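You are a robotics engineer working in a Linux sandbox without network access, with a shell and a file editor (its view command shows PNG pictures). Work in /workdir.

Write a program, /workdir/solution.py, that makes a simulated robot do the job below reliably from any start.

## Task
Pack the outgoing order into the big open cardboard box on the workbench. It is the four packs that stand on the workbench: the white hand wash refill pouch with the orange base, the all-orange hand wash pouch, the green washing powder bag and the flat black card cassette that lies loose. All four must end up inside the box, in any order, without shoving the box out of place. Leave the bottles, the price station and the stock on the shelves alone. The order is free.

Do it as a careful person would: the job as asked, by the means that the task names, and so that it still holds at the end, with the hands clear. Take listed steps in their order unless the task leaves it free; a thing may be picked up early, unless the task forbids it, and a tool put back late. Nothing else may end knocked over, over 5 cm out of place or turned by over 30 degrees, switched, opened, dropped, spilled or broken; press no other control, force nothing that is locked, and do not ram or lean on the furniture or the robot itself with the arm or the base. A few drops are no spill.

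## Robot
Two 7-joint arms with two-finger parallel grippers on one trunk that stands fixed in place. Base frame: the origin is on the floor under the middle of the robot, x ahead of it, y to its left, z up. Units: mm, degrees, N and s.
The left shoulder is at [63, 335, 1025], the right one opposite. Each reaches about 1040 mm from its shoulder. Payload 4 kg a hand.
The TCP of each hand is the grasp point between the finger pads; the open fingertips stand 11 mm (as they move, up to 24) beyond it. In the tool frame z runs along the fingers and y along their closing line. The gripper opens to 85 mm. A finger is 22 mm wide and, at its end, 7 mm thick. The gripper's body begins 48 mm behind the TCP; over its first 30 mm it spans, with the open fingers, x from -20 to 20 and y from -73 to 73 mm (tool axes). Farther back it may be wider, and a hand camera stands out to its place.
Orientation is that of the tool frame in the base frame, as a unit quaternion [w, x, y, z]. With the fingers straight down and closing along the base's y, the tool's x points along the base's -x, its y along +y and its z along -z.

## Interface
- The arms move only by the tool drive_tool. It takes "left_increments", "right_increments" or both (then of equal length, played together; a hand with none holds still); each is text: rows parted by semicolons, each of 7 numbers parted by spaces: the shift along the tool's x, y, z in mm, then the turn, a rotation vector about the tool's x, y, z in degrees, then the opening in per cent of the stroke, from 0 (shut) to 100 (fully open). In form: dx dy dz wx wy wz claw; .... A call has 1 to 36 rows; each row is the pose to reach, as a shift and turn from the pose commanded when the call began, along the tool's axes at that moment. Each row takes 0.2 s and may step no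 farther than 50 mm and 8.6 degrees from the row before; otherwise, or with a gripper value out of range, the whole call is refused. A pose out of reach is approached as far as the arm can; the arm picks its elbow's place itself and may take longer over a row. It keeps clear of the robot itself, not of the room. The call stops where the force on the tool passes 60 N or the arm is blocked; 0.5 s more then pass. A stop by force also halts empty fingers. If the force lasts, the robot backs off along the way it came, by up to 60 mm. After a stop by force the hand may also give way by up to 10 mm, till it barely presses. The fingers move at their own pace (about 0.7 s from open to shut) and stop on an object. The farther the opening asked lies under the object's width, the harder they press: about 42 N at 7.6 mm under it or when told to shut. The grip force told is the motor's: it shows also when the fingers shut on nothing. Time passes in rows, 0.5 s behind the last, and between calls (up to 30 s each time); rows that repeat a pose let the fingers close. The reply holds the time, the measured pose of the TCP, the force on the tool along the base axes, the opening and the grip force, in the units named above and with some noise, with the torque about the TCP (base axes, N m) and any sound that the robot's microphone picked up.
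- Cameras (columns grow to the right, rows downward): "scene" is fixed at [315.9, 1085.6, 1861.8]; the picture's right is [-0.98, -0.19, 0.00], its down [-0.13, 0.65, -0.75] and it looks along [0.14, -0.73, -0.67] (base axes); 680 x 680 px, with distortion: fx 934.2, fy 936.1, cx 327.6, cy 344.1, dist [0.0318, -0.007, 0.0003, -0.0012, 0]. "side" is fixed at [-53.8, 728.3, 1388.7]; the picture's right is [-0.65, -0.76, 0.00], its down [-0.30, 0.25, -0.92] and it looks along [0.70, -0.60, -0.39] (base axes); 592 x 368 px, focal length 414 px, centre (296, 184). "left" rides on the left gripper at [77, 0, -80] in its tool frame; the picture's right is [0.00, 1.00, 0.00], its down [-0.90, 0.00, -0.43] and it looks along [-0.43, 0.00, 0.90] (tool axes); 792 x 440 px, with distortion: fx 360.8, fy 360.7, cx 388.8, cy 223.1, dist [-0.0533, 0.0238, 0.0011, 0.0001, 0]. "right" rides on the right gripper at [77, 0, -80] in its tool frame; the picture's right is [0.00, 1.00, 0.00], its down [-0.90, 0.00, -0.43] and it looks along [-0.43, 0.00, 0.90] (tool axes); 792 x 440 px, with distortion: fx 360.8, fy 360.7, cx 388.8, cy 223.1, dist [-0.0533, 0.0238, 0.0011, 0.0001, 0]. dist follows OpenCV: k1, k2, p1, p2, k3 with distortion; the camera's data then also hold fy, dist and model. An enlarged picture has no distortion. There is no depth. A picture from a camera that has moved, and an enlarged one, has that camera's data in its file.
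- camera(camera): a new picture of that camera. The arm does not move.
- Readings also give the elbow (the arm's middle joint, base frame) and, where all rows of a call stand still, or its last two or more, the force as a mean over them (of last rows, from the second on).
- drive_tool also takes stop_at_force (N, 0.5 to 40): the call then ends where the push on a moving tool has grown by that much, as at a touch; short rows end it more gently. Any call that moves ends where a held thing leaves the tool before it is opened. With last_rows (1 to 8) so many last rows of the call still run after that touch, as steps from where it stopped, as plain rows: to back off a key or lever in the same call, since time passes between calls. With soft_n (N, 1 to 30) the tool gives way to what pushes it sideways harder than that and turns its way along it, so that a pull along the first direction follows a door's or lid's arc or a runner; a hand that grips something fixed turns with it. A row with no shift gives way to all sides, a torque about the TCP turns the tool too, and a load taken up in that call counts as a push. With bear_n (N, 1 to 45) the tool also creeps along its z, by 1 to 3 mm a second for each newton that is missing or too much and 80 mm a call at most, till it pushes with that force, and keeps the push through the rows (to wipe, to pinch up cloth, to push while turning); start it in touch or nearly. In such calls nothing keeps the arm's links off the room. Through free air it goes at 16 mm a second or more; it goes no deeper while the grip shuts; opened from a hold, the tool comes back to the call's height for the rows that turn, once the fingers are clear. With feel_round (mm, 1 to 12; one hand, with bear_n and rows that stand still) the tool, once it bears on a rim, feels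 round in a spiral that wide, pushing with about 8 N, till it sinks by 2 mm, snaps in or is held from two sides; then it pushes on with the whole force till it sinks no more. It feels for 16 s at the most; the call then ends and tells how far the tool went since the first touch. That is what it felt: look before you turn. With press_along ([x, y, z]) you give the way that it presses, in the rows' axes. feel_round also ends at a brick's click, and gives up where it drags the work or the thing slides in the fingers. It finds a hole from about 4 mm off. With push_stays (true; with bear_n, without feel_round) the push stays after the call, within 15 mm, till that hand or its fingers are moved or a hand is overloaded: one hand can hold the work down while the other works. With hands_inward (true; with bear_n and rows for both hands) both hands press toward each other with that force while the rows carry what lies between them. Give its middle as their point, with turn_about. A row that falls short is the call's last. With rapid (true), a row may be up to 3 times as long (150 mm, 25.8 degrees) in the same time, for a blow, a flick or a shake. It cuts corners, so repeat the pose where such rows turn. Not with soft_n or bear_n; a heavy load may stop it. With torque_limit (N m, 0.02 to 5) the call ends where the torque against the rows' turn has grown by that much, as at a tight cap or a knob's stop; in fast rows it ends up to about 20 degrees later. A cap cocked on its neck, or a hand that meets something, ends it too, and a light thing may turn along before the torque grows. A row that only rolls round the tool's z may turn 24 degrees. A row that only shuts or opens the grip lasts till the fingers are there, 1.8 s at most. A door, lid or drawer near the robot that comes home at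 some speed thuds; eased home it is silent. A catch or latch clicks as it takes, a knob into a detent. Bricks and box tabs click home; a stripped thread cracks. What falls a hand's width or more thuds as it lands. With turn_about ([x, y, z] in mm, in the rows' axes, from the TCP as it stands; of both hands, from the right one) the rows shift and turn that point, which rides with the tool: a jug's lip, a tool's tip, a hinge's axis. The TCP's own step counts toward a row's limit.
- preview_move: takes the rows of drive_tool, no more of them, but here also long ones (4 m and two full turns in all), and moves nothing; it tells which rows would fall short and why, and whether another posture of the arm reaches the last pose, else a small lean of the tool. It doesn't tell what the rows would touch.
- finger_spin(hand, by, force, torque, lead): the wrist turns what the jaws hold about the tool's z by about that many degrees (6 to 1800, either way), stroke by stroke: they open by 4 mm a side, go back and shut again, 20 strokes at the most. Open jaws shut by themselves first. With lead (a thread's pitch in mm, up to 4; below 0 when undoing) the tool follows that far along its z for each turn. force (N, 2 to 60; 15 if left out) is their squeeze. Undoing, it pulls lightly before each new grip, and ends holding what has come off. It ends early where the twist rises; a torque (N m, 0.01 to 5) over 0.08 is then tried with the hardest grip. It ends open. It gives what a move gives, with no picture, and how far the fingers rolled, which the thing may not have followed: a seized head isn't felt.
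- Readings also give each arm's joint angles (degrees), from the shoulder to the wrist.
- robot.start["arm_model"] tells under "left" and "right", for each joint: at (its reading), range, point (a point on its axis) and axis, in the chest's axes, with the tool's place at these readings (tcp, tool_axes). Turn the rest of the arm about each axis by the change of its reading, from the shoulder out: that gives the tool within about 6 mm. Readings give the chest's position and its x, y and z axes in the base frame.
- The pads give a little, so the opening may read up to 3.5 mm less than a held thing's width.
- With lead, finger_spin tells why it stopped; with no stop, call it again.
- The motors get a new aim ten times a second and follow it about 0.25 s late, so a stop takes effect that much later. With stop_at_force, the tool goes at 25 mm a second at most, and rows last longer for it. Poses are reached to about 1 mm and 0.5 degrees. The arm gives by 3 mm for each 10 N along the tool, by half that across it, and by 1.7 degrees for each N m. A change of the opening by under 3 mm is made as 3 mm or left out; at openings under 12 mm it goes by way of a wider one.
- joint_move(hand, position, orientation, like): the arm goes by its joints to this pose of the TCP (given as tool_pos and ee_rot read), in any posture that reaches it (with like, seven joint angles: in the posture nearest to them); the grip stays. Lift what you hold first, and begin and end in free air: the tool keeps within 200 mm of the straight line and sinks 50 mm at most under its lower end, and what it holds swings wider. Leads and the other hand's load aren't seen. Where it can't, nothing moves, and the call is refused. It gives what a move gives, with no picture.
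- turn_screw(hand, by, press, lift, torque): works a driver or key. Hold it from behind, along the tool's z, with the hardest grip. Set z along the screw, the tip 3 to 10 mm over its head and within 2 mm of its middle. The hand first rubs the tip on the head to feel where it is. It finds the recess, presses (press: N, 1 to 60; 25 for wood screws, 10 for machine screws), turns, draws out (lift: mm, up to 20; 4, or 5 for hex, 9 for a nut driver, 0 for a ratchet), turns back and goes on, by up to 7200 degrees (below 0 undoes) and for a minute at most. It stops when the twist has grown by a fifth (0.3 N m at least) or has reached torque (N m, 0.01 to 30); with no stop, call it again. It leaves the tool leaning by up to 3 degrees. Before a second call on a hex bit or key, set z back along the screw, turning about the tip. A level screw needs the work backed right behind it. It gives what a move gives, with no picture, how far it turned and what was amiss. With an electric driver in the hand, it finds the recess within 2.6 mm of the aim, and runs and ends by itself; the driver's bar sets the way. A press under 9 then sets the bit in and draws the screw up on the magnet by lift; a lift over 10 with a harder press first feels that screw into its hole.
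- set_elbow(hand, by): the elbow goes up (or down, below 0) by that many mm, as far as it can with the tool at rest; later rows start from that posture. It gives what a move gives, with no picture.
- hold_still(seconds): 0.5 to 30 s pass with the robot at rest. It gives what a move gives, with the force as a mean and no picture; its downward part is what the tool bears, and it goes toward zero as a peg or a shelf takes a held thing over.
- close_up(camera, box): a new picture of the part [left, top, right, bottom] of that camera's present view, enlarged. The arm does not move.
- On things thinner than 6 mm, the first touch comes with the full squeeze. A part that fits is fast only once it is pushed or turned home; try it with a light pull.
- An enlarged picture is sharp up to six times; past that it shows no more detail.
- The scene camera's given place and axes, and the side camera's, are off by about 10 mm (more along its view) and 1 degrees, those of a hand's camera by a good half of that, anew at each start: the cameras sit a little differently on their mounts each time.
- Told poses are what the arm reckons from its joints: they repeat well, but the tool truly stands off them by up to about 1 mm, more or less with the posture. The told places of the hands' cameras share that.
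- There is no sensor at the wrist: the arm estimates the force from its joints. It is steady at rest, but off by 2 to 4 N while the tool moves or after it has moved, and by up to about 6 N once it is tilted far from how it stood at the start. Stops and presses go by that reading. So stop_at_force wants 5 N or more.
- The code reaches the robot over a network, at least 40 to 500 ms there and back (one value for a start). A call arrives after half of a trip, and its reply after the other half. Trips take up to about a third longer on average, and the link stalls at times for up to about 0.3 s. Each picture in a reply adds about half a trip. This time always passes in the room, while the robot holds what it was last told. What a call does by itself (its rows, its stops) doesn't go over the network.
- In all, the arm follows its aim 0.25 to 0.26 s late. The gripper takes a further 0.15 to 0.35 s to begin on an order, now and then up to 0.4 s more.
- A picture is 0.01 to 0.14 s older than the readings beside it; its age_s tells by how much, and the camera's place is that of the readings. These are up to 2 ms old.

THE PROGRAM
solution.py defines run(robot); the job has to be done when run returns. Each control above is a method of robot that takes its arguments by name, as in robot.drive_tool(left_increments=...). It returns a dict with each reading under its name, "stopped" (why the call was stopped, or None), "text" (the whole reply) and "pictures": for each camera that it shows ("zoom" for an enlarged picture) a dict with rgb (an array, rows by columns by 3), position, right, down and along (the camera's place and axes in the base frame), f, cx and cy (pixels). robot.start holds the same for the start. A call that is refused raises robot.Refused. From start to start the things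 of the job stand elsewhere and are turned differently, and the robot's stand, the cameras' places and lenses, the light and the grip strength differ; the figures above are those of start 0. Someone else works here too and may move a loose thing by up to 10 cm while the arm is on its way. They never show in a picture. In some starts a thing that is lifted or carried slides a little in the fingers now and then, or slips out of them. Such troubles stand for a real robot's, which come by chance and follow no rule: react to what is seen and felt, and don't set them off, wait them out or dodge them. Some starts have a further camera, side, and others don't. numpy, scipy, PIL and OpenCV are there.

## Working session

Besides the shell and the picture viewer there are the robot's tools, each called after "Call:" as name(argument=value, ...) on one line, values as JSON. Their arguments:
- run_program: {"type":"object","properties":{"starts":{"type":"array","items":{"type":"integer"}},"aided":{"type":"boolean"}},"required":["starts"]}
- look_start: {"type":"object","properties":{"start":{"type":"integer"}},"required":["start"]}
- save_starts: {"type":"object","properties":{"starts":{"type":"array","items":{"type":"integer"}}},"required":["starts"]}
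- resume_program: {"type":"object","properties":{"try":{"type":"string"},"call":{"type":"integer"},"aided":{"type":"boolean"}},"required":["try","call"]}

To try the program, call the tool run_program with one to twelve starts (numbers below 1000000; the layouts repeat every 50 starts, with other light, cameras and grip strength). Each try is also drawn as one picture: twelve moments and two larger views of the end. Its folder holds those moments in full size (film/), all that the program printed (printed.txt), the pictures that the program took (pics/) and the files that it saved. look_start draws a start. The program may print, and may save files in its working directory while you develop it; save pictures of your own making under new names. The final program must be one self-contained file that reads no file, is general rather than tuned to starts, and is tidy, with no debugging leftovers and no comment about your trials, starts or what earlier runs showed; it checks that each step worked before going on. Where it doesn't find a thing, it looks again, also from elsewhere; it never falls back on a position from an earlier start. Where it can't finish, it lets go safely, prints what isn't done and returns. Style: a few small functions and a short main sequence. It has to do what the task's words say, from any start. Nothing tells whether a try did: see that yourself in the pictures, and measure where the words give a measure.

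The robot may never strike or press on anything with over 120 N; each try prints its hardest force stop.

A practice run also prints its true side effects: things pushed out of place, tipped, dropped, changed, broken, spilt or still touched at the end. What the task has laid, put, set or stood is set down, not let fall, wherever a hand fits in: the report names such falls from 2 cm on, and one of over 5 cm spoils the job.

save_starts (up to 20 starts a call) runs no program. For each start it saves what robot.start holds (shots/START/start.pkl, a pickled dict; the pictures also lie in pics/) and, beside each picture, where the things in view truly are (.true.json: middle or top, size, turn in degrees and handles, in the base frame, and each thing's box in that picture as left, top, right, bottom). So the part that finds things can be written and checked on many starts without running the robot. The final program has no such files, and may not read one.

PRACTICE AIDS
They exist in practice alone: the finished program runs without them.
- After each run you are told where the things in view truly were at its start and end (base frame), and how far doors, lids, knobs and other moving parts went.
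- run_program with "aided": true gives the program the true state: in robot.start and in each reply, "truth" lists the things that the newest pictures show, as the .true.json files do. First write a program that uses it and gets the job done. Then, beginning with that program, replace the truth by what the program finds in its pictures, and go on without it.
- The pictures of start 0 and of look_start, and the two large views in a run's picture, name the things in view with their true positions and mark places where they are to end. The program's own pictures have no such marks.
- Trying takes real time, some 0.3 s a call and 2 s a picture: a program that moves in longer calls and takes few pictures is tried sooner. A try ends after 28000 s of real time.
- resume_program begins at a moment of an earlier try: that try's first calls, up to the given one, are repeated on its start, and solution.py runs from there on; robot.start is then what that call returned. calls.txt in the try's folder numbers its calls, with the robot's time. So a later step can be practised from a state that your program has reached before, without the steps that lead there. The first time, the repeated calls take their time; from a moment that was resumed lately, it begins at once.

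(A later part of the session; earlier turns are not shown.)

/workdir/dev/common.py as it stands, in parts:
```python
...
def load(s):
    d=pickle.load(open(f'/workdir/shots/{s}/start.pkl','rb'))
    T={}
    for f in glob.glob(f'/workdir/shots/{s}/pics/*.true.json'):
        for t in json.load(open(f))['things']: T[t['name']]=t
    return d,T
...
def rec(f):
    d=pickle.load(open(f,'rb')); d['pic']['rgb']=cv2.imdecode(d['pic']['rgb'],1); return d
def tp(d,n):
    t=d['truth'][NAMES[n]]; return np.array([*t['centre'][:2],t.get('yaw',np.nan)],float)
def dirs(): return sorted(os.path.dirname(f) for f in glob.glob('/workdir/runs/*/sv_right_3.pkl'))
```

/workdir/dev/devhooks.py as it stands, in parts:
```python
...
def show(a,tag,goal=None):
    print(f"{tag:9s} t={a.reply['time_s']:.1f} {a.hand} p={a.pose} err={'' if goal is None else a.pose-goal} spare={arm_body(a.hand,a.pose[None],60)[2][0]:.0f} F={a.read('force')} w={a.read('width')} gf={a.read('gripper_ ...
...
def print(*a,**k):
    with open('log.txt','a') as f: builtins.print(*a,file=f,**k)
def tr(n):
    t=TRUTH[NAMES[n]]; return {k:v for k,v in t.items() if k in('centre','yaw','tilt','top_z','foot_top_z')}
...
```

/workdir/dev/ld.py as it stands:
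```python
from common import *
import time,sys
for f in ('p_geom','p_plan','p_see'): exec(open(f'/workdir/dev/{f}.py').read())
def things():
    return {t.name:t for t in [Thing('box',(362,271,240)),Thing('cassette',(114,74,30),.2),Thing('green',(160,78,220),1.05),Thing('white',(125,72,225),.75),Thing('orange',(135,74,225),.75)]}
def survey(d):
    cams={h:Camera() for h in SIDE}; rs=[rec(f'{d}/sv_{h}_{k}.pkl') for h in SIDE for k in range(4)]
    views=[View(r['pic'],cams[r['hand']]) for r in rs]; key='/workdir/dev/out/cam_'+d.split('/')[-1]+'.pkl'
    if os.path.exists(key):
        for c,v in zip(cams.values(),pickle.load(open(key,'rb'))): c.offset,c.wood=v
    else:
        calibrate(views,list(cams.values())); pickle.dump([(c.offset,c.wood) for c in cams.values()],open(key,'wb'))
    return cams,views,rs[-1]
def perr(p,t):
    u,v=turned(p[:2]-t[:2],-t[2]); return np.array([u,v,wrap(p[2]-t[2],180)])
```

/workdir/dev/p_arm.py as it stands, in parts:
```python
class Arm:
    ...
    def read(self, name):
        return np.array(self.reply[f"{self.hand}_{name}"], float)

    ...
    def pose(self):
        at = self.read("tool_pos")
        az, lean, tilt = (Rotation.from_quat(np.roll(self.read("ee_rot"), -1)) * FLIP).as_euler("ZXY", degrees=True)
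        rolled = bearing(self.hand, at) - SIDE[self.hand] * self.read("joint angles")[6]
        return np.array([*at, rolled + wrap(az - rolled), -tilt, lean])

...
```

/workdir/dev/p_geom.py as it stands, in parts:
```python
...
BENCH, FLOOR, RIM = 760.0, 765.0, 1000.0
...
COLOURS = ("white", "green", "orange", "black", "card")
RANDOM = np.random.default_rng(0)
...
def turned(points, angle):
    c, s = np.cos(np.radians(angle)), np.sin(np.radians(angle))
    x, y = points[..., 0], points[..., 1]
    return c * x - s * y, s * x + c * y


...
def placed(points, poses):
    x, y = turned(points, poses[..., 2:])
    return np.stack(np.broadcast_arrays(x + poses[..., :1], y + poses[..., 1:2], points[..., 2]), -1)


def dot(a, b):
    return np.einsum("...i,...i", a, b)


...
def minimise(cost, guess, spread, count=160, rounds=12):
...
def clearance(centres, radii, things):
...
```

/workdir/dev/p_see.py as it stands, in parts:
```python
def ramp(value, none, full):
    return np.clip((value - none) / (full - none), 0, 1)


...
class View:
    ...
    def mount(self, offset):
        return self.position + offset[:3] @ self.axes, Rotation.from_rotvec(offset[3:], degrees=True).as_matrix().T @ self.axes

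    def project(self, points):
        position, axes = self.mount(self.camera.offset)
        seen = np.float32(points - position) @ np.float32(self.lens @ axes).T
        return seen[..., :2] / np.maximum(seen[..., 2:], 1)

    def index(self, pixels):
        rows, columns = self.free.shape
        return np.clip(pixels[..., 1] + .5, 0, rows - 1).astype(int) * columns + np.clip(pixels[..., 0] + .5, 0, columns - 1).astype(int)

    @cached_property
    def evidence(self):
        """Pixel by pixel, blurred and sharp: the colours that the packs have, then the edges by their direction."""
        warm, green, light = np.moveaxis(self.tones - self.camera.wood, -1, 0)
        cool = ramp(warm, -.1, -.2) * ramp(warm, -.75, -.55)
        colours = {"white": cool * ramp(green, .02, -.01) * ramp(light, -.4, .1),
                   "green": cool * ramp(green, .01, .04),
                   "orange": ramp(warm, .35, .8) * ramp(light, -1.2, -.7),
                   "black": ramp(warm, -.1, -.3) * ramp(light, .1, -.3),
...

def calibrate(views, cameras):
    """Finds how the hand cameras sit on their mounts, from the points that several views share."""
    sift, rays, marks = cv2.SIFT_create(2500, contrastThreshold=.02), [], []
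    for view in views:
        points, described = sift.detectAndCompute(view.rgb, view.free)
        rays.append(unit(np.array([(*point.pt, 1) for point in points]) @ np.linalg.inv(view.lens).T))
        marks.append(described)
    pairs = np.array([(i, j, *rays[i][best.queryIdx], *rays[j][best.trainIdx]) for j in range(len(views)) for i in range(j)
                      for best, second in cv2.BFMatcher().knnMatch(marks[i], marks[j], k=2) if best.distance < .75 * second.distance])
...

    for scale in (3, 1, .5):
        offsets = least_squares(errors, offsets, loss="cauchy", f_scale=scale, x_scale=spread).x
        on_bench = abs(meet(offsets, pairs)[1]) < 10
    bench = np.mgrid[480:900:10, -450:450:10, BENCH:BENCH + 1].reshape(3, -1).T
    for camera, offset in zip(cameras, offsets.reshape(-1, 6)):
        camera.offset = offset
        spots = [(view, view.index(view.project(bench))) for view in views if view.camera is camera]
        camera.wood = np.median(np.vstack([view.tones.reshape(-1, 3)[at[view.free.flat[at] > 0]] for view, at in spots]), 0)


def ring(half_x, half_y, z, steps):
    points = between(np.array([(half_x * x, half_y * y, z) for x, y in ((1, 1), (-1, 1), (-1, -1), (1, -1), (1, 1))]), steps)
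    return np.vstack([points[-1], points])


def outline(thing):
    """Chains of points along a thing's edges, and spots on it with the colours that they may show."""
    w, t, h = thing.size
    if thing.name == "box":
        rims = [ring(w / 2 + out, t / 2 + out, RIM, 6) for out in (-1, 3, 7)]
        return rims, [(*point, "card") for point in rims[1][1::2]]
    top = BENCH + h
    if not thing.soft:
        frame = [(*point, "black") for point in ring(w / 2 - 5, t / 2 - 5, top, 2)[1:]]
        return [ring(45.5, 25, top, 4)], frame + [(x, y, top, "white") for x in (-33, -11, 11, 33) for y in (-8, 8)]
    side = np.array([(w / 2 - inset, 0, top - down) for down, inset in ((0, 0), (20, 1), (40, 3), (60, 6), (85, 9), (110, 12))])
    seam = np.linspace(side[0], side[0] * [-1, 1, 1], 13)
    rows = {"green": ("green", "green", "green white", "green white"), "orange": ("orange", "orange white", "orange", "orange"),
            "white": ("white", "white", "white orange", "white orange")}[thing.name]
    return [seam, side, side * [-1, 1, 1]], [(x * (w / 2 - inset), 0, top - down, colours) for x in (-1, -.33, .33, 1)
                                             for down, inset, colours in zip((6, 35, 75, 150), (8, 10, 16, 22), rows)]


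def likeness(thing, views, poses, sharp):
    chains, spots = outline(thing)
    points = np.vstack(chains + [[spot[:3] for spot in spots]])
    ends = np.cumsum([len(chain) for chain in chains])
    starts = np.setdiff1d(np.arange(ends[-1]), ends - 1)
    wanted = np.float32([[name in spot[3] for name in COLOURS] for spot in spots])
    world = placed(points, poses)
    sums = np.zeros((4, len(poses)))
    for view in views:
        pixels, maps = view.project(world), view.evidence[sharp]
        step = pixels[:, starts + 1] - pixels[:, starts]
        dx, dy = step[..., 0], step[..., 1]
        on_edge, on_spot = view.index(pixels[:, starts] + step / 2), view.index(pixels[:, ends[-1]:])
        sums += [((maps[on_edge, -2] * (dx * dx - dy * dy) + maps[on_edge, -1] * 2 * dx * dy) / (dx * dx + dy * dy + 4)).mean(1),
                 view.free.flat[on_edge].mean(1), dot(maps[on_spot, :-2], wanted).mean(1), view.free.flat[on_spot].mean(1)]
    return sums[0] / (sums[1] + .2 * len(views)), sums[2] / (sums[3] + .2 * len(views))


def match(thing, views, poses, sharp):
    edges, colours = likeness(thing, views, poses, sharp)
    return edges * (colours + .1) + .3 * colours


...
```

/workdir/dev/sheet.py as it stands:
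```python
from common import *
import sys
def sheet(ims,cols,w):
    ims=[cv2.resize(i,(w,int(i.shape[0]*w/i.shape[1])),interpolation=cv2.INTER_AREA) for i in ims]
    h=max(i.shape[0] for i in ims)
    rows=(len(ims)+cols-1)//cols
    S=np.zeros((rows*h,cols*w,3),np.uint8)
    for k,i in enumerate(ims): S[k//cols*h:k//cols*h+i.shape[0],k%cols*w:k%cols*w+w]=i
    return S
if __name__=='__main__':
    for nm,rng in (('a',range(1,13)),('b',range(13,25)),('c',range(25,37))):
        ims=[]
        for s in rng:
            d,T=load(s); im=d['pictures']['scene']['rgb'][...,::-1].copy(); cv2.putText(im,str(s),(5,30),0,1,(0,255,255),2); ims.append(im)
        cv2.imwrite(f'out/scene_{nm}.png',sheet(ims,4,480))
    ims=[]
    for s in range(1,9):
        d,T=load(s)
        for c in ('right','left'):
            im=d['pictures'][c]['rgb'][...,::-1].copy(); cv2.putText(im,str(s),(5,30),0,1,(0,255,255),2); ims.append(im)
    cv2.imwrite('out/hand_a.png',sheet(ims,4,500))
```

```bash
cd /workdir/dev; export OMP_NUM_THREADS=1; python - <<'E'
from common import *
for d in ['020_start17','020_start22','020_start19','011_start1','011_start2','011_start4','008_start1']:
    print(d)
    L=[]
    for f in glob.glob(f'/workdir/runs/{d}/*.pkl'):
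        r=pickle.load(open(f,'rb')); t=r['truth'].get('card cassette')
        if t: L.append((r.get('r',{}).get('time_s',0),f.split('/')[-1][:-4],r['pose'][:3].round(),t['centre'],t.get('yaw')))
    last=None
    for x in sorted(L,key=lambda x:x[0])[:16]:
        if 'cassette' in x[1] and 'over' not in x[1] and 'carry_cassette_near' not in x[1] or x[3]!=last and x[0]<40: print('   ',*x)
        last=x[3]
E
```

```text
020_start17
    0 sv_left_1 [ 499.  300. 1270.] [528.0, 446.0, 775.0] -17.0
    0 in_white_5 [ 533.   22. 1224.] [724.0, 67.0, 781.0] 15.0
    0 sv_right_0 [ 341. -158. 1191.] [528.0, 446.0, 775.0] -17.0
    0 carry_green_near_3 [572. 121. 995.] [724.0, 67.0, 781.0] 15.0
    0 carry_cassette_high_2 [ 539.  411. 1054.] [539.0, 411.0, 1045.0] -10.0
    0 carry_white_near_5 [528.  18. 999.] [724.0, 67.0, 781.0] 15.0
    0 high_cassette_2 [ 540.  411. 1054.] [541.0, 411.0, 775.0] -10.0
    0 lost2_cassette_1 [ 501.  450. 1320.] [541.0, 411.0, 775.0] -10.0
    0 high_white_5 [ 748. -285. 1225.] [724.0, 67.0, 781.0] 15.0
    0 lost_cassette_1 [ 526.  445. 1201.] [541.0, 411.0, 775.0] -10.0
    0 carry_cassette_over_2 [ 719.   70. 1056.] [719.0, 70.0, 1046.0] 15.0
    0 near_cassette_1 [528. 447. 859.] [528.0, 446.0, 775.0] -17.0
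    0 high_green_3 [ 806.  383. 1220.] [724.0, 67.0, 781.0] 15.0
020_start22
    0 sv_left_1 [ 500.  301. 1270.] [556.0, 370.0, 775.0] 96.0
    0 in_white_5 [ 791. -100. 1237.] [875.0, 65.0, 781.0] -170.0
    0 sv_right_0 [ 358. -115. 1191.] [556.0, 370.0, 775.0] 96.0
    0 carry_green_near_3 [ 748.   15. 1016.] [875.0, 65.0, 781.0] -170.0
    0 carry_cassette_high_2 [ 582.  353. 1055.] [583.0, 347.0, 1046.0] 104.0
    0 carry_white_near_5 [ 790. -100. 1039.] [875.0, 65.0, 781.0] -170.0
    0 high_cassette_2 [ 583.  354. 1055.] [590.0, 348.0, 775.0] 104.0
    0 lost2_cassette_1 [ 501.  449. 1321.] [590.0, 348.0, 775.0] 104.0
    0 high_white_5 [ 697. -331. 1235.] [875.0, 65.0, 781.0] -170.0
    0 lost_cassette_1 [ 567.  340. 1200.] [590.0, 348.0, 775.0] 104.0
    0 carry_cassette_over_2 [ 886.   57. 1065.] [894.0, 58.0, 1057.0] -169.0
    0 near_cassette_1 [557. 341. 859.] [556.0, 370.0, 775.0] 96.0
    0 high_green_3 [ 696.  506. 1229.] [875.0, 65.0, 781.0] -170.0
020_start19
    0 sv_left_1 [ 500.  300. 1269.] [474.0, 541.0, 775.0] -29.0
    0 in_white_5 [ 495.  -37. 1225.] [682.0, 87.0, 781.0] 10.0
    0 sv_right_0 [ 355. -124. 1191.] [474.0, 541.0, 775.0] -29.0
    0 carry_green_near_3 [573.  59. 997.] [682.0, 87.0, 781.0] 10.0
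    0 carry_cassette_high_2 [ 475.  481. 1058.] [463.0, 482.0, 1048.0] -6.0
    0 carry_white_near_5 [ 497.  -37. 1000.] [682.0, 87.0, 781.0] 10.0
    0 high_cassette_2 [ 475.  481. 1058.] [464.0, 477.0, 775.0] -7.0
    0 high_white_5 [ 668. -382. 1226.] [682.0, 87.0, 781.0] 10.0
    0 carry_cassette_over_2 [ 686.   90. 1057.] [675.0, 89.0, 1047.0] 10.0
    0 near_cassette_1 [480. 537. 859.] [465.0, 483.0, 775.0] -9.0
    0 high_green_3 [ 786.  425. 1223.] [682.0, 87.0, 781.0] 10.0
    0 carry_cassette_near_2 [694.  87. 828.] [682.0, 86.0, 819.0] 10.0
011_start1
    0 carry_green_high_2 [ 601.  229. 1221.] [665.0, 7.0, 781.0] -30.0
    0 in_cassette_1 [ 678.    0. 1055.] [665.0, 7.0, 781.0] -30.0
    0 sv_left_1 [ 500.  300. 1270.] [690.0, 471.0, 775.0] -26.0
    0 carry_white_high_4 [ 754. -435. 1117.] [665.0, 7.0, 781.0] -30.0
    0 near_cassette_1 [694. 469. 859.] [690.0, 471.0, 775.0] -26.0
    0 near_green_2 [ 600.  227. 1024.] [665.0, 7.0, 781.0] -30.0
    0 sv_right_2 [ 561. -169. 1340.] [690.0, 471.0, 775.0] -26.0
    0 carry_orange_near_3 [ 656.  -97. 1002.] [665.0, 7.0, 781.0] -30.0
    0 carry_cassette_near_1 [670.   6. 829.] [666.0, 8.0, 817.0] -30.0
    0 carry_cassette_high_1 [ 697.  469. 1055.] [693.0, 471.0, 1046.0] -26.0
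    0 near_orange_3 [ 534. -511. 1029.] [665.0, 7.0, 781.0] -30.0
011_start2
    0 sv_left_1 [ 500.  300. 1270.] [599.0, 353.0, 775.0] -78.0
    0 in_white_5 [ 673.  -40. 1225.] [838.0, 101.0, 781.0] 6.0
    0 sv_right_0 [ 350. -137. 1219.] [599.0, 353.0, 775.0] -78.0
    0 carry_green_near_3 [675.  80. 994.] [838.0, 101.0, 781.0] 6.0
    0 carry_cassette_high_2 [ 592.  280. 1054.] [591.0, 282.0, 1045.0] -79.0
    0 carry_white_near_5 [ 680.  -32. 1001.] [838.0, 101.0, 781.0] 6.0
    0 high_cassette_2 [ 592.  281. 1054.] [593.0, 284.0, 775.0] -79.0
    0 high_white_5 [ 594. -490. 1226.] [838.0, 101.0, 781.0] 6.0
    0 carry_cassette_over_2 [ 832.  104. 1062.] [832.0, 103.0, 1053.0] 6.0
    0 near_cassette_1 [599. 351. 859.] [593.0, 284.0, 775.0] -79.0
    0 high_green_3 [ 774.  379. 1221.] [838.0, 101.0, 781.0] 6.0
    0 carry_cassette_near_2 [840. 100. 830.] [839.0, 100.0, 821.0] 6.0
011_start4
    0 carry_green_high_2 [ 713.  436. 1221.] [653.0, 178.0, 781.0] -169.0
    0 in_cassette_1 [ 650.  177. 1053.] [653.0, 178.0, 781.0] -169.0
    0 sv_left_1 [ 500.  300. 1270.] [522.0, 434.0, 775.0] 174.0
    0 carry_white_high_4 [ 521. -490. 1226.] [653.0, 178.0, 781.0] -169.0
    0 near_cassette_1 [517. 435. 859.] [522.0, 434.0, 775.0] 174.0
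    0 near_green_2 [ 721.  436. 1025.] [653.0, 178.0, 781.0] -169.0
    0 sv_right_2 [ 560. -170. 1340.] [522.0, 434.0, 775.0] 174.0
    0 carry_cassette_near_1 [649. 178. 829.] [652.0, 178.0, 820.0] -169.0
    0 carry_cassette_high_1 [ 518.  435. 1055.] [523.0, 434.0, 1045.0] 174.0
    0 near_orange_3 [ 449. -298. 1032.] [653.0, 178.0, 781.0] -169.0
008_start1
    0 carry_green_high_2 [ 600.  231. 1220.] [696.0, 467.0, 775.0] -30.0
    0 sv_left_1 [ 500.  300. 1270.] [690.0, 471.0, 775.0] -26.0
    0 lost2_cassette_1 [ 499.  451. 1320.] [696.0, 467.0, 775.0] -30.0
    0 lost_cassette_1 [ 698.  466. 1200.] [696.0, 467.0, 775.0] -30.0
    0 near_cassette_1 [699. 466. 870.] [690.0, 471.0, 775.0] -26.0
    0 near_green_2 [ 600.  229. 1036.] [696.0, 467.0, 775.0] -30.0
    0 lost3_cassette_1 [ 499.  451. 1320.] [696.0, 467.0, 775.0] -30.0
    0 sv_right_2 [ 560. -170. 1341.] [690.0, 471.0, 775.0] -26.0
    0 carry_orange_near_3 [ 693.  -92. 1000.] [696.0, 467.0, 775.0] -30.0
    0 carry_cassette_high_1 [698. 466. 914.] [696.0, 467.0, 775.0] -30.0
    0 sv_left_2 [ 560.  170. 1340.] [690.0, 471.0, 775.0] -26.0
```

```bash
cd /workdir/dev; export OMP_NUM_THREADS=1; cat > t_dbg.py <<'E'
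from ld import *
from sheet import sheet
def draw(v,t,p,col=(255,0,255),im=None):
    im=v.rgb[...,::-1].copy() if im is None else im
    ch,sp=outline(t)
    for c in ch: cv2.polylines(im,[np.int32(v.project(placed(np.array(c),p))*4).clip(-1e5,1e5).astype(np.int32)],False,col,1,cv2.LINE_AA,2)
    return im
if __name__=='__main__':
  ims=[]
  for a in sys.argv[1:]:
    d,n=a.split(':'); cams,views,r=survey('/workdir/runs/'+d); t=things()[n]; p=tp(r,n)
    print([c.offset for c in cams.values()],[c.wood for c in cams.values()])
    p,_=minimise(lambda x:-match(t,views,x,1),p,[3,3,2]); print(perr(p,tp(r,n)),_,match(t,views,p[None],0))
    for v in views:
        c=v.project(np.r_[p[:2],760+t.size[2]*.7]).astype(int)
        if not(0<c[0]<792 and 0<c[1]<440): continue
        print('  ',[x[0].round(2) for x in likeness(t,[v],p[None],1)])
        im=draw(v,t,p); m=v.evidence[1].reshape(440,792,-1); m=np.uint8(255*np.dstack([m[...,0]+m[...,3]*.5,m[...,0]+m[...,1]+m[...,2]*.5,m[...,0]+m[...,2]]).clip(0,1))
        ims.append(np.vstack([cv2.getRectSubPix(x,(180,180),c.astype(float)) for x in(im,m)]))
  cv2.imwrite('out/v2.png',sheet(ims,9,200))
E
python t_dbg.py 011_start4:cassette 011_start3:cassette 020_start18:white 020_start6:orange
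```

```text
[array([-5.1,  2. , -1.3, -0.3, -0. ,  0.3]), array([-6. ,  2.3,  4.1, -0.6,  0.4, -0.2])] [array([0.6, 0. , 4.1], dtype=float32), array([0.4, 0. , 4.6], dtype=float32)]
[ 0.8 -0.3  0.3] -0.7566137796468843 [0.3]
   [np.float64(2.36), np.float64(0.83)]
   [np.float64(2.35), np.float64(0.67)]
   [np.float64(0.96), np.float64(0.36)]
   [np.float64(2.97), np.float64(0.55)]
   [np.float64(0.16), np.float64(0.0)]
   [np.float64(0.06), np.float64(0.0)]
[array([-2.4, -0.4, -7.9, -0.1,  0.5, -0.6]), array([ 6.7,  5.2,  9.6, -0.2, -0.2, -0.3])] [array([0.3, 0. , 4.2], dtype=float32), array([0.3, 0. , 4.2], dtype=float32)]
[-0.9 -0.1 -0.6] -0.8221209407829848 [0.3]
   [np.float64(2.66), np.float64(0.82)]
   [np.float64(2.38), np.float64(0.56)]
   [np.float64(2.96), np.float64(0.62)]
   [np.float64(-0.2), np.float64(0.0)]
   [np.float64(0.15), np.float64(0.0)]
[array([-0.3, -6.3,  3. ,  0.3,  0.4,  0.1]), array([ 1.9, -6. ,  4.1, -0.3, -0.1, -0.3])] [array([0.3, 0. , 4.9], dtype=float32), array([0.3, 0. , 4.9], dtype=float32)]
[ 2.4 -0.1  0.3] -0.501896421145141 [0.3]
   [np.float64(1.04), np.float64(0.59)]
   [np.float64(0.0), np.float64(0.0)]
   [np.float64(0.75), np.float64(0.62)]
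   [np.float64(0.64), np.float64(0.24)]
   [np.float64(0.55), np.float64(0.45)]
[array([ 2.8, -6.2,  6. , -0.6, -0.1,  0.6]), array([ 0.7,  4.1,  1.9, -0.1, -0. , -0.1])] [array([0.3, 0. , 4.5], dtype=float32), array([ 0.4, -0. ,  4.6], dtype=float32)]
[ 3.7  1.4 -1.4] -0.36440807840277545 [0.2]
   [np.float64(2.45), np.float64(0.21)]
   [np.float64(0.86), np.float64(0.09)]
   [np.float64(1.17), np.float64(0.36)]
   [np.float64(1.1), np.float64(0.17)]
   [np.float64(0.0), np.float64(0.0)]
```

View /workdir/dev/out/v2.png

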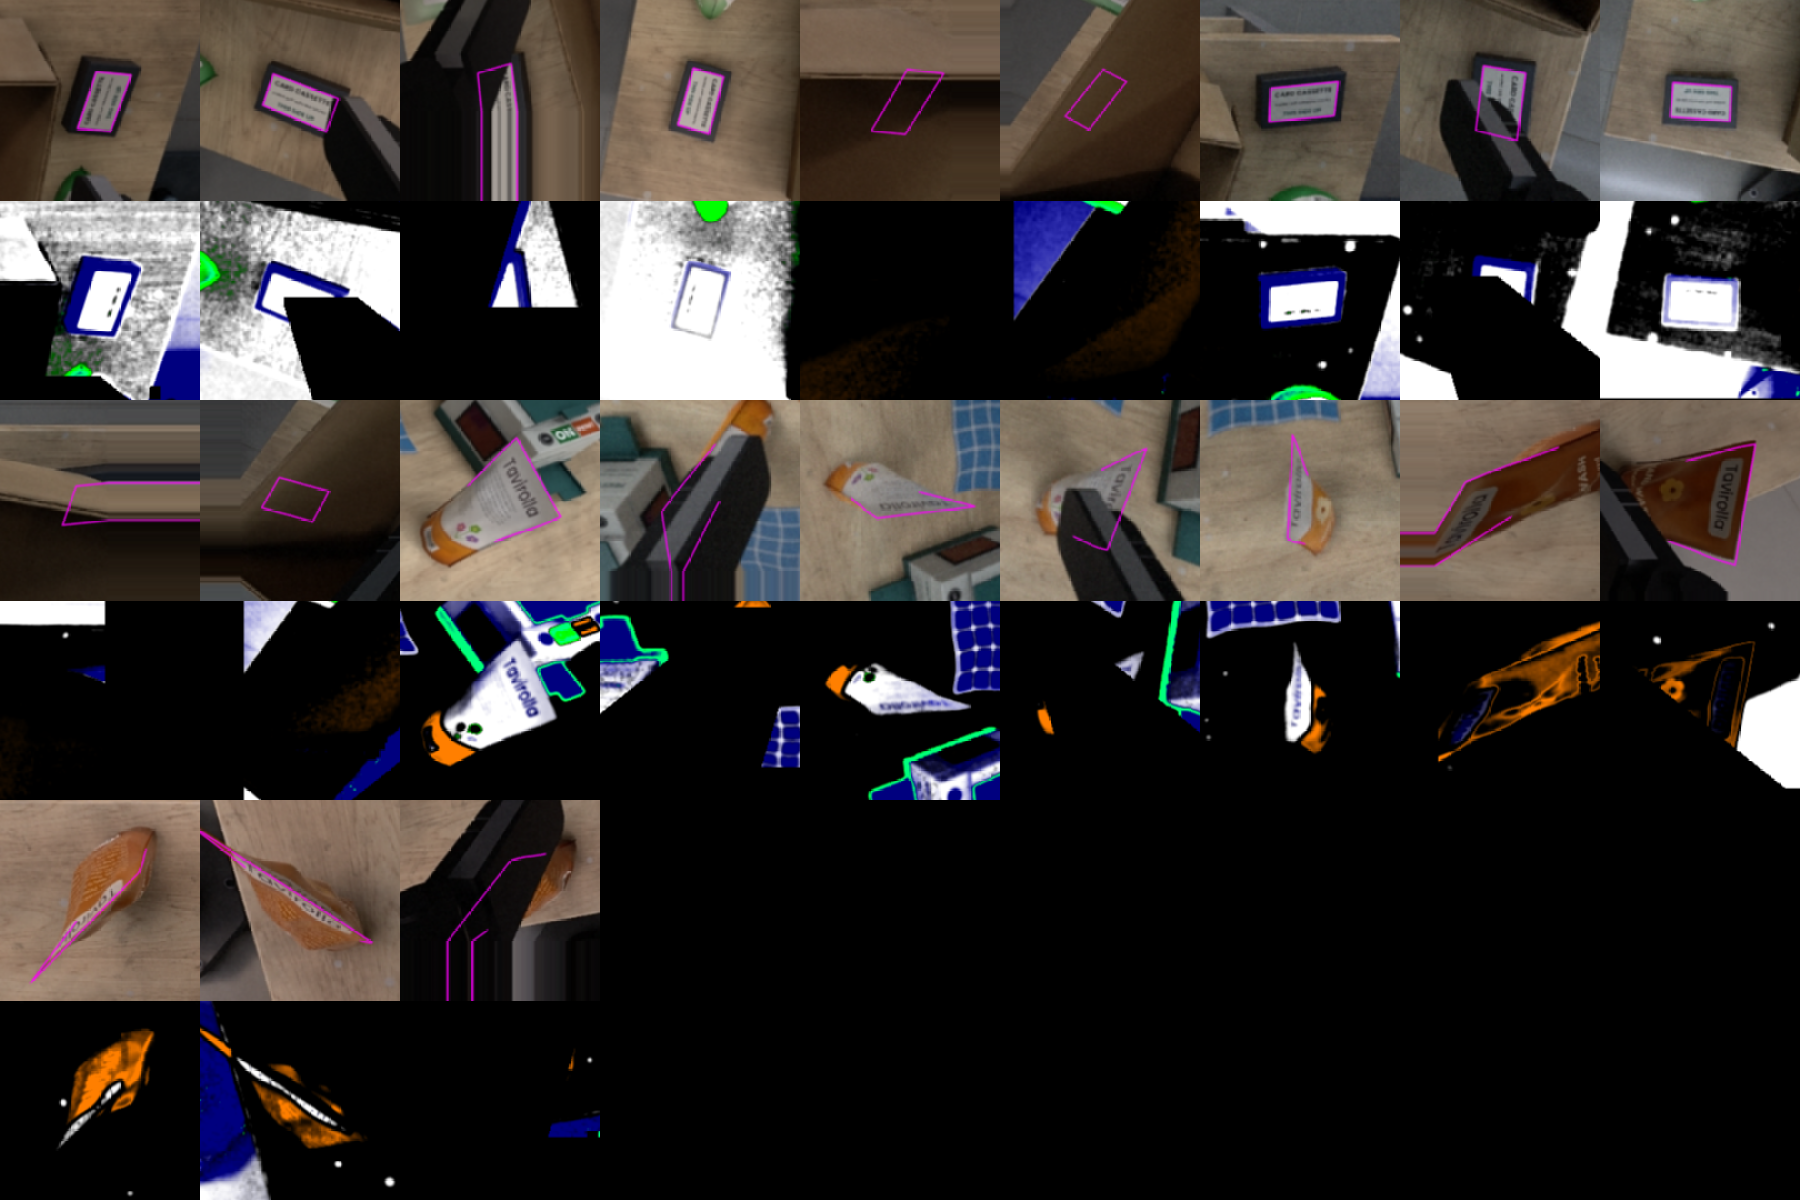

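```bash
cd /workdir/dev; export OMP_NUM_THREADS=1; python - <<'E'
s=open('p_see.py').read()
a=s.index("    @cached_property"); b=s.index("def calibrate")
s=s[:a]+'''    def shows(self, thing, box):
        """The pixels in which a thing can appear: those in the box's mouth if it is packed, else the others."""
        if thing is box:
            return self.free.ravel()
        position, axes = self.mount(self.camera.offset)
        v, u = np.indices(self.free.shape)
        rays = np.dstack([u, v, np.ones_like(u)]) @ np.linalg.inv(self.lens).T @ axes
        depth = (position[2] - RIM) / np.maximum(-rays[..., 2:], 1e-3)
        x, y = turned(position[:2] + depth * rays[..., :2] - box.pose[:2], -box.pose[2])
        mouth = (abs(x) < box.size[0] / 2) & (abs(y) < box.size[1] / 2) & (position[2] > RIM)
        return (self.free * (mouth == thing.packed)).ravel()

    @cached_property
    def evidence(self):
        """Pixel by pixel, blurred and sharp: the colours that the packs have, then the edges by their direction."""
        warm, green, light = np.moveaxis(self.tones - self.camera.wood, -1, 0)
        cool = ramp(warm, -.08, -.18) * ramp(warm, -.7, -.5)
        colours = {"white": cool * ramp(green, .02, -.01) * ramp(light, -1.2, -.7),
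                   "green": cool * ramp(green, .01, .04),
                   "orange": ramp(warm, .2, .5),
                   "black": ramp(warm, -.05, -.2) * ramp(light - cv2.GaussianBlur(light, (0, 0), 12), 0, -.2),
                   "card": ramp(warm, -.2, -.08) * ramp(warm, .7, .4)}
        dx, dy = (cv2.Sobel(self.tones * np.float32([1, 2, 1.5]), -1, *order) / 8 for order in ((1, 0), (0, 1)))
        power = cv2.GaussianBlur((dx * dx + dy * dy).sum(2), (0, 0), 5) + .02 ** 2
        edges = [(dy * dy - dx * dx).sum(2) / power, -2 * (dx * dy).sum(2) / power]
        maps = np.float32(np.dstack([colours[name] for name in COLOURS] + edges) * self.free[..., None])
        return [m.reshape(-1, maps.shape[2]) for m in (cv2.GaussianBlur(maps, (0, 0), 4), maps)]


'''+s[b:]
s=s.replace("""        camera.wood = np.median(np.vstack([view.tones.reshape(-1, 3)[at[view.free.flat[at] > 0]] for view, at in spots]), 0)
""","""        tones = np.vstack([view.tones.reshape(-1, 3)[at[view.free.flat[at] > 0]] for view, at in spots])
        camera.wood = np.median(tones[tones[:, 2] > np.median(tones[:, 2])], 0)
""")
s=s[:s.index("def outline")]+'''def outline(thing):
    """Chains of points along a thing's edges, and spots on it by the colours that they may show."""
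    w, t, h = thing.size
    top = FLOOR + h if thing.packed else BENCH + h
    if thing.name == "box":
        rims = [ring(w / 2 + out, t / 2 + out, RIM, 6) for out in (-1, 3, 7)]
        return rims, {"card": rims[1][1::2]}
    if not thing.soft:
        return [ring(45.5, 25, top, 4)], {"black": ring(w / 2 - 6, t / 2 - 6, top, 2)[1:], "white": ring(33, 8, top, 2)[1:]}
    side = np.array([(w / 2 - inset, 0, top - down) for down, inset in ((0, 0), (20, 1), (40, 3), (60, 6), (85, 9), (110, 12))])
    seam, brand, middle = ([(x * (w / 2 - 9 - down / 10), 0, top - down) for x in (-1, -.33, .33, 1)] for down in (7, 35, 110))
    base = [(x, y * (t / 2 - 8), top - h + 20) for x in (-20, 20) for y in (-1, 1)]
    spots = {"green": {"green": seam + brand + base, "green white": middle},
             "orange": {"orange": middle + base, "orange white": seam + brand},
             "white": {"white": seam + brand, "white orange": middle, "orange": base}}[thing.name]
    return [np.linspace(side[0], side[0] * [-1, 1, 1], 13), side, side * [-1, 1, 1]], spots


def matcher(thing, views, box):
    """A function that tells how well the views agree with the thing standing at given poses."""
    chains, spots = outline(thing)
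    points = np.vstack([*chains, *spots.values()])
    ends = np.cumsum([len(chain) for chain in chains])
    starts = np.setdiff1d(np.arange(ends[-1]), ends - 1)
    wanted = np.float32([[name in colours for name in COLOURS] for colours in spots for _ in spots[colours]])
    groups = np.float32([[(colours == group) / len(spots[group]) for group in spots] for colours in spots for _ in spots[colours]])
    masks = [view.shows(thing, box) for view in views]

    def match(poses, sharp):
        world = placed(points, poses)
        edges, colours, edges_seen, colours_seen = 0, 0, .15 * len(views), .15 * len(views)
        for view, mask in zip(views, masks):
            pixels, maps = view.project(world), view.evidence[sharp]
            step = pixels[:, starts + 1] - pixels[:, starts]
            dx, dy = step[..., 0], step[..., 1]
            edge, spot = view.index(pixels[:, starts] + step / 2), view.index(pixels[:, ends[-1]:])
            along = (maps[edge, -2] * (dx * dx - dy * dy) + maps[edge, -1] * 2 * dx * dy) / (dx * dx + dy * dy + 4)
            edges, edges_seen = edges + (along * mask[edge]).mean(1), edges_seen + mask[edge].mean(1)
            colours, colours_seen = colours + dot(maps[spot, :-2], wanted) * mask[spot] @ groups, colours_seen + mask[spot] @ groups
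        return (edges / edges_seen + .3) * (colours / colours_seen + .05).prod(1) ** (1 / len(spots))

    return match


def locate(thing, views, box, others, low, high):
    """The pose between the corners low and high that fits the views best, and how well it does."""
    match = matcher(thing, views, box)
    poses = np.mgrid[low[0]:high[0]:12, low[1]:high[1]:12, 0:180:(12 if thing.kg else 6)].reshape(3, -1).T.astype(float)
    poses = poses[clearance(np.insert(poses[:, None, :2], 2, BENCH, -1), 0, others) > 20]
    scores = np.concatenate([match(part, 0) for part in np.array_split(poses, len(poses) // 4000 + 1)])
    for count, spread in ((500, 5), (250, 4), (100, 3), (40, 2), (20, 1.5), (10, 1), (5, .5)):
        trials = poses[np.argsort(-scores)[:count], None] + spread * np.insert(RANDOM.standard_normal((5000 // count, 3)), 0, 0, 0)
        scores = match(trials.reshape(-1, 3), 1).reshape(len(trials), -1)
        poses, scores = trials[np.arange(len(trials)), scores.argmax(1)], scores.max(1)
    return poses[scores.argmax()], scores.max()
'''
open('p_see.py','w').write(s)
E
rm out/cam_*.pkl; cat > t_see.py <<'E'
from ld import *
seen={}
for d in dirs(): seen[d.split('start')[-1]]=d
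for d in list(seen.values())[int(sys.argv[1])::int(sys.argv[2])]:
    t0=time.process_time(); cams,views,r=survey(d); s=d.split('/')[-1]; done=[]; T=things()
    for n,t in T.items():
        t0=time.process_time(); oth=list(done)
        lim=((350,-700),(1000,700)) if t.kg else ((400,-300),(1000,300))
        p,sc=locate(t,views,T['box'],oth,*lim); t.pose=p; done.append(t)
        e=perr(p,tp(r,n))
        q,f=locate(t,views,T['box'],oth+[replace(t,name='s',size=(150,90,30))],*lim)
        s+=f' | {n[:3]} {e[0]:2.0f} {e[1]:2.0f} {e[2]:2.0f} s{sc:.2f} f{f:.2f}'+(f'@{q[0]:.0f},{q[1]:.0f}' if f>.6*sc and t.kg else '')
    print(s,flush=True)
E
(python t_see.py 0 2 > out/a.txt 2>&1 & python t_see.py 1 2 > out/b.txt 2>&1; wait); cat out/a.txt out/b.txt
```

```text
008_start0 | box -2  4 -0 s1.14 f0.74 | cas -0  0 -1 s2.30 f0.80 | gre -1 -4 -0 s1.34 f0.49 | whi -3 -2 -3 s1.65 f0.72 | ora -1 -2 -2 s0.99 f0.60@734,-328
011_start1 | box -0  3  0 s0.98 f0.62 | cas  1 -1 -1 s1.96 f0.71 | gre  1 -0 -1 s1.08 f0.61 | whi  1 -4 -1 s0.79 f0.65@530,-505 | ora  0 -2 -3 s0.88 f0.40
011_start12 | box -3  1  0 s1.17 f0.77 | cas -1 -1 -0 s2.08 f0.70 | gre -0 -3  1 s1.93 f0.52 | whi -3 -3 -3 s1.45 f0.66 | ora  2  1 -2 s0.96 f0.49
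020_start14 | box -2  6  0 s1.03 f0.64 | cas  0  1 -0 s2.10 f0.65 | gre  1 -2 -0 s1.62 f0.49 | whi -2 -2 -2 s0.96 f0.88@450,-341 | ora  1  0 -2 s1.38 f0.29
011_start2 | box  1  1 -0 s1.13 f0.71 | cas  1  1 -1 s1.98 f0.67 | gre  3 -1  0 s1.34 f0.40 | whi -1 -2 -3 s1.49 f0.88 | ora -1  1 -4 s1.22 f0.47
011_start4 | box -4  1  1 s1.02 f0.63 | cas  1 -0  1 s1.52 f0.78 | gre -1 -4  0 s0.90 f0.49 | whi -3 -1 -3 s1.04 f0.83@450,-291 | ora -2 -2 -1 s1.10 f0.43
011_start7 | box -3  3  1 s1.10 f0.72 | cas  1 -1 -1 s2.55 f0.80 | gre -0 -1 -1 s1.71 f0.46 | whi  3 -3 -2 s1.20 f1.00@439,-292 | ora  0  1 -3 s1.28 f0.54
020_start11 | box -2  5 -0 s1.14 f0.67 | cas -0 -1  1 s2.60 f0.84 | gre  1 -1  0 s1.93 f0.50 | whi -1 -3 -2 s1.54 f0.75 | ora  1 -3 -1 s1.26 f0.58
011_start9 | box -6  4  0 s1.04 f0.66 | cas -0 -2  1 s2.39 f0.74 | gre -1 -2  0 s1.34 f0.44 | whi -1 -1 -2 s1.59 f0.72 | ora  2 -1 -2 s0.98 f0.56
020_start17 | box -2  1  0 s1.05 f0.63 | cas  1  2 -0 s2.10 f0.82 | gre  1 -5 -0 s1.64 f0.47 | whi  1 -7 -0 s1.10 f0.87@553,-508 | ora -2 -5 -2 s1.29 f0.45
020_start19 | box -5  4  1 s1.10 f0.76 | cas  3  1  1 s1.45 f0.65 | gre -4 -4 -1 s1.27 f0.42 | whi  2 -5 -1 s1.08 f0.60 | ora -1 -1 -3 s0.66 f0.32
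020_start22 | box -0  1  0 s0.99 f0.60 | cas -1 -0 -0 s2.41 f0.78 | gre  1 -1 -1 s1.97 f0.66 | whi  1 -2 -1 s1.16 f0.70@562,-547 | ora  0  1 -1 s0.87 f0.37
006_start20 | box -2  3  0 s1.09 f0.66 | cas  1  1  1 s2.24 f0.53 | gre -1 -2 -1 s1.85 f0.70 | whi 184 64 76 s0.73 f0.58@943,-642 | ora 13 37 23 s0.55 f0.42@808,-515
020_start10 | box  1  2 -0 s1.06 f0.64 | cas -1  1 -1 s2.48 f0.82 | gre -1 -2  2 s1.78 f0.59 | whi  3 -4 -2 s1.22 f0.80@522,-542 | ora  1  1 -3 s1.11 f0.39
020_start13 | box -2 -0 -1 s0.97 f0.59 | cas -0  2 -1 s1.89 f0.90 | gre  0 -1 -0 s1.44 f0.47 | whi  1 -2 -0 s0.90 f0.70@625,-209 | ora -0  0 -2 s1.14 f0.38
008_start15 | box -2  5 -0 s1.09 f0.77 | cas  1  0 -1 s2.16 f0.60 | gre -0 -2  1 s1.26 f0.50 | whi  2 -4 -2 s1.35 f0.67 | ora  1 -1 -1 s0.89 f0.45
011_start3 | box -3  2  0 s1.02 f0.67 | cas -1 -0 -1 s1.58 f0.71 | gre -2 -2 -1 s1.45 f0.57 | whi  1 -4 -1 s1.22 f0.83@423,-379 | ora  0 -3 -2 s1.18 f0.51
011_start5 | box -4  3  1 s1.10 f0.71 | cas -0 -2 -1 s2.33 f0.78 | gre -1 -3  1 s1.79 f0.52 | whi  2 -4 -3 s1.26 f0.58 | ora  0 -0 -3 s0.91 f0.53
011_start8 | box -3  4  0 s1.06 f0.69 | cas -1 -1 -0 s2.66 f0.80 | gre  1 -2  1 s1.93 f0.46 | whi  5 -5 -2 s1.06 f0.54 | ora  1 -2 -2 s0.59 f0.34
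020_start6 | box -2  4 -1 s1.04 f0.67 | cas  1 -1 -0 s2.64 f0.75 | gre -2 -4 -0 s1.39 f0.52 | whi  1 -3 -4 s1.06 f0.54 | ora  4  1 -1 s0.76 f0.46
020_start16 | box -1  1 -0 s1.05 f0.63 | cas -2 -1 -1 s1.79 f0.55 | gre -3 -4  1 s1.10 f0.48 | whi  3 -4  0 s0.79 f0.70@541,-361 | ora -2 -5 -5 s0.84 f0.29
020_start18 | box -3 -1  0 s0.96 f0.63 | cas  2 -0  0 s2.42 f0.61 | gre  0  1 -0 s1.07 f0.39 | whi -223 197 -86 s0.62 f0.56@670,-380 | ora  4 -40 31 s0.40 f0.34@671,-382
020_start21 | box -5  4  0 s1.03 f0.62 | cas  1 -2  2 s2.15 f0.78 | gre -1 -5 -0 s1.08 f0.51 | whi -5  2 -2 s1.60 f0.51 | ora  2  4 -1 s0.77 f0.52@725,-482
020_start23 | box -2  3  0 s1.13 f0.72 | cas -1  2  1 s2.34 f0.74 | gre -0 -4  1 s1.95 f0.71 | whi  2 -5 -1 s1.15 f0.75@498,-559 | ora -1 -3 -3 s0.88 f0.39
```

```bash
cd /workdir/dev; export OMP_NUM_THREADS=1; cat > t_near.py <<'E'
from ld import *
from t_dbg import draw
from sheet import sheet
ds=[d for d in dirs() if '/020' in d]
for d in ds[int(sys.argv[1])::int(sys.argv[2])]:
    cams,views,r=survey(d); T=things(); box=T['box']; box.pose=tp(r,'box')
    for f in sorted(glob.glob(d+'/near_*.pkl')):
        n=f.split('_')[-2]; t=T[n]; a=rec(f); b=rec(f.replace('near_','high_')); va,vb=(View(x['pic'],cams[x['hand']]) for x in(a,b)); tr=tp(a,n)
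        s=f[14:-4].ljust(32)
        for vs in([vb],[va],[va,vb]):
            p,sc=locate(t,vs,box,[box],tr[:2]-115,tr[:2]+115); e=perr(p,tr)
            q,fs=locate(t,vs,box,[box,replace(t,name='s',pose=tr,size=(130,80,30))],tr[:2]-115,tr[:2]+115)
            s+=f' | {e[0]:3.0f} {e[1]:3.0f} {e[2]:3.0f} s{sc:.2f} f{fs:.2f}'
        print(s,flush=True)
E
(python t_near.py 0 2 > out/a.txt 2>&1 & python t_near.py 1 2 > out/b.txt 2>&1; wait); cat out/a.txt out/b.txt | sort -t_ -k3,3 | cut -c4-
```

```text
_start10/near_cassette_1      |  -0   1  -1 s3.50 f0.70 |  -0   1   0 s3.47 f0.98 |  -0   1   0 s3.35 f0.65
_start10/near_cassette_2      |  -1   1  -0 s3.59 f1.03 |  -1   1   0 s3.63 f1.30 |  -1   1   0 s3.45 f0.79
_start11/near_cassette_1      |   0  -1  -0 s3.91 f0.79 |  -0  -1   0 s3.55 f1.10 |   0  -1  -0 s3.54 f0.65
_start13/near_cassette_1      |  -2  -1   0 s3.30 f0.88 |  -2  -0  -1 s2.51 f1.75 |  -2  -1  -0 s2.87 f0.94
_start14/near_cassette_1      |  -0   1  -0 s3.66 f0.87 |   0   1   0 s3.38 f1.52 |  -0   1   0 s3.47 f1.07
_start16/near_cassette_1      |  -1  -1   0 s3.30 f0.61 |  -0  -3  -0 s3.64 f1.02 |  -0  -3  -0 s3.24 f0.66
_start17/near_cassette_1      |   1   1   0 s4.17 f0.90 |   0  -0   0 s3.70 f2.00 |   1  -0   0 s3.69 f1.06
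_start17/near_cassette_2      |   1   1   1 s4.20 f1.05 |   0   0   1 s3.47 f1.83 |   0   0   0 s3.71 f0.88
_start18/near_cassette_1      |   2  -0   0 s3.96 f0.63 |   1  -1   0 s3.72 f0.99 |   1  -0   0 s3.64 f0.45
_start19/near_cassette_1      |   3  60 -20 s3.82 f3.82 |   4   3  -1 s2.75 f1.25 |   3  60 -21 s1.19 f1.19
_start19/near_cassette_2      |   3   2   0 s3.71 f0.80 |   4   2  -1 s3.58 f1.79 |   4   1   0 s3.31 f0.93
_start21/near_cassette_1      |   2  -1   0 s3.79 f0.67 |   2  -0   1 s4.05 f0.97 |   2  -1   0 s3.68 f0.68
_start22/near_cassette_1      |   1  -2   1 s3.58 f0.98 |   2  -1  -0 s3.68 f0.62 |   1  -1  -0 s3.53 f0.63
_start22/near_cassette_2      |  -3  -0   0 s3.51 f0.93 |  -3  -0  -0 s3.74 f0.66 |  -3  -0  -0 s3.34 f0.38
_start23/near_cassette_1      |  -0   1  -0 s4.30 f0.37 |  -0   0  -0 s3.55 f0.97 |  -0   0  -0 s3.50 f0.46
_start6/near_cassette_1       |   4   0  -1 s4.15 f0.83 |   5   0  -1 s3.75 f0.90 |   5   0  -0 s3.74 f0.59
_start10/near_green_3         |  -2  -3  -1 s2.87 f1.18 |  -1  -3  -0 s2.41 f1.35 |  -2  -3  -0 s2.56 f0.98
_start11/near_green_2         |   4  -1  -1 s1.77 f0.52 |   5  -2  -1 s1.97 f0.85 |   5  -2  -1 s1.82 f0.66
_start13/near_green_2         |  -8  -0  -0 s1.52 f0.73 |  -5  -1  -0 s1.69 f1.56 |  -5  -1   0 s1.52 f0.71
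_start14/near_green_2         |  -0  -2  -0 s2.94 f1.18 |  -1  -1  -0 s2.61 f1.11 |  -1  -1  -0 s2.70 f0.92
_start16/near_green_2         |  11  -6  -0 s1.32 f0.81 |   5  -6  -1 s1.79 f0.93 |   4  -6  -1 s1.43 f0.78
_start17/near_green_3         |  -1  -3  -0 s2.59 f0.80 |  -2  -3   1 s2.33 f1.25 |  -1  -3  -0 s2.10 f0.62
_start18/near_green_2         | -34  -8  -0 s0.71 f0.66 | -12  -3  -0 s1.08 f0.80 |   0  -3  -1 s0.65 f0.56
_start19/near_green_3         |   8  -4  -1 s1.28 f0.72 |  15  -2  -0 s1.77 f0.94 |  -2  -3  -1 s1.22 f0.58
_start21/near_green_2         |   2  -4   1 s0.93 f0.61 |  -4  -3   0 s1.44 f1.25 |  -4  -3   0 s1.11 f0.51
_start22/near_green_3         | -38  -2   0 s1.96 f1.27 | -38  -0  -3 s1.94 f1.39 | -48  -2  -1 s1.53 f0.94
_start23/near_green_2         |  -1  -2   0 s3.09 f0.84 |  -1  -2  -0 s2.93 f1.52 |  -1  -2  -0 s2.95 f0.93
_start6/near_green_2          |  17  -2   0 s1.30 f0.62 |  -4  -2  -0 s1.49 f1.29 |  17  -2  -0 s1.26 f0.65
_start10/near_orange_4        |  -4   8  -5 s0.75 f0.59 |  -2   0  -2 s0.95 f0.69 |   4  -0  -3 s0.71 f0.50
_start11/near_orange_3        |  31 -25 -15 s0.48 f0.35 |  13   2   1 s0.73 f0.49 |   1   4   4 s0.46 f0.38
_start13/near_orange_3        | 139 100 -35 s0.73 f0.71 |   1   0  -3 s0.86 f0.68 | 138 100 -35 s0.55 f0.51
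_start14/near_orange_3        |  -9   8  -6 s0.62 f0.50 | -37   1   4 s0.98 f0.84 |  -9   8  -6 s0.62 f0.51
_start16/near_orange_3        | -13 -10   6 s0.57 f0.34 |   3  -3  -3 s1.08 f0.76 |  -7  -3  -2 s0.70 f0.35
_start17/near_orange_4        |  26 -13  -5 s1.48 f0.74 |  27 -12  -5 s1.11 f0.74 |  26 -12  -5 s1.13 f0.69
_start18/near_orange_3        |  35 -20 -12 s0.72 f0.55 |  42 -19 -11 s0.90 f0.72 |  35 -20 -12 s0.75 f0.49
_start19/near_orange_4        |   8  -1  -3 s0.69 f0.55 |   2  -0  -2 s1.11 f0.85 |   9  -1  -2 s0.82 f0.40
_start21/near_orange_3        | -23  -7   2 s0.68 f0.45 |  -7   1  -2 s1.35 f0.75 |  -4   1  -2 s0.69 f0.42
_start22/near_orange_4        |  55  -2 -10 s0.81 f0.58 |  58  -3  -8 s1.27 f0.71 |  55   1  -6 s0.87 f0.50
_start23/near_orange_3        | -28 -12   1 s0.85 f0.71 |  -4  -3  -3 s0.90 f0.85 |  -3  -2  -3 s0.82 f0.55
_start6/near_orange_3         |   5 -12 -15 s0.75 f0.65 |  45  -9  -3 s1.51 f0.62 |  45  -9  -3 s0.92 f0.41
_start10/near_white_5         |  -5  -3  -2 s1.36 f0.38 |  -5  -3  -2 s1.22 f0.78 |  -6  -3  -2 s1.16 f0.29
_start11/near_white_4         |  -7  -3  -4 s1.22 f0.79 |  18  -3  -2 s0.89 f0.58 |  -7  -3  -4 s0.93 f0.58
_start13/near_white_4         |  14  -3  -2 s0.87 f0.60 |   8  -2  -2 s1.03 f0.71 |   7  -3  -3 s0.87 f0.46
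_start14/near_white_4         |   7  -3  -3 s0.96 f0.23 |   1  -0  -1 s0.84 f0.37 |   6  -3  -3 s0.83 f0.37
_start16/near_white_4         |   9  -5  -2 s0.71 f0.28 |  27  -5  -3 s0.67 f0.57 |  11  -4  -2 s0.65 f0.25
_start17/near_white_5         |  -2  -6  -3 s0.72 f0.48 |  -2  -4  -2 s0.79 f0.56 |  -1  -5  -4 s0.65 f0.32
_start18/near_white_4         | 122 -114  25 s0.52 f0.53 |  -2  -0   0 s0.58 f0.38 |  12   3  -2 s0.43 f0.30
_start19/near_white_5         |  14  -6  -2 s1.19 f0.59 | -149   2  24 s0.91 f0.91 |  12  -6  -2 s0.79 f0.46
_start21/near_white_4         |  -1   0  -1 s1.67 f0.64 |  -9  -1  -3 s1.39 f0.89 |  -1   0  -1 s1.48 f0.41
_start22/near_white_5         |  15  -4  -2 s1.24 f0.44 |   4  -5  -8 s0.96 f0.49 |   0  -3  -4 s0.86 f0.43
_start23/near_white_4         |  13  -5  -2 s0.53 f0.27 |  32  -7   0 s0.96 f0.64 |  12  -7  -1 s0.60 f0.31
_start6/near_white_4          |  -5  -3  -3 s0.71 f0.44 |  -2  -3  -4 s0.65 f0.47 |  -3  -3  -4 s0.64 f0.36
```

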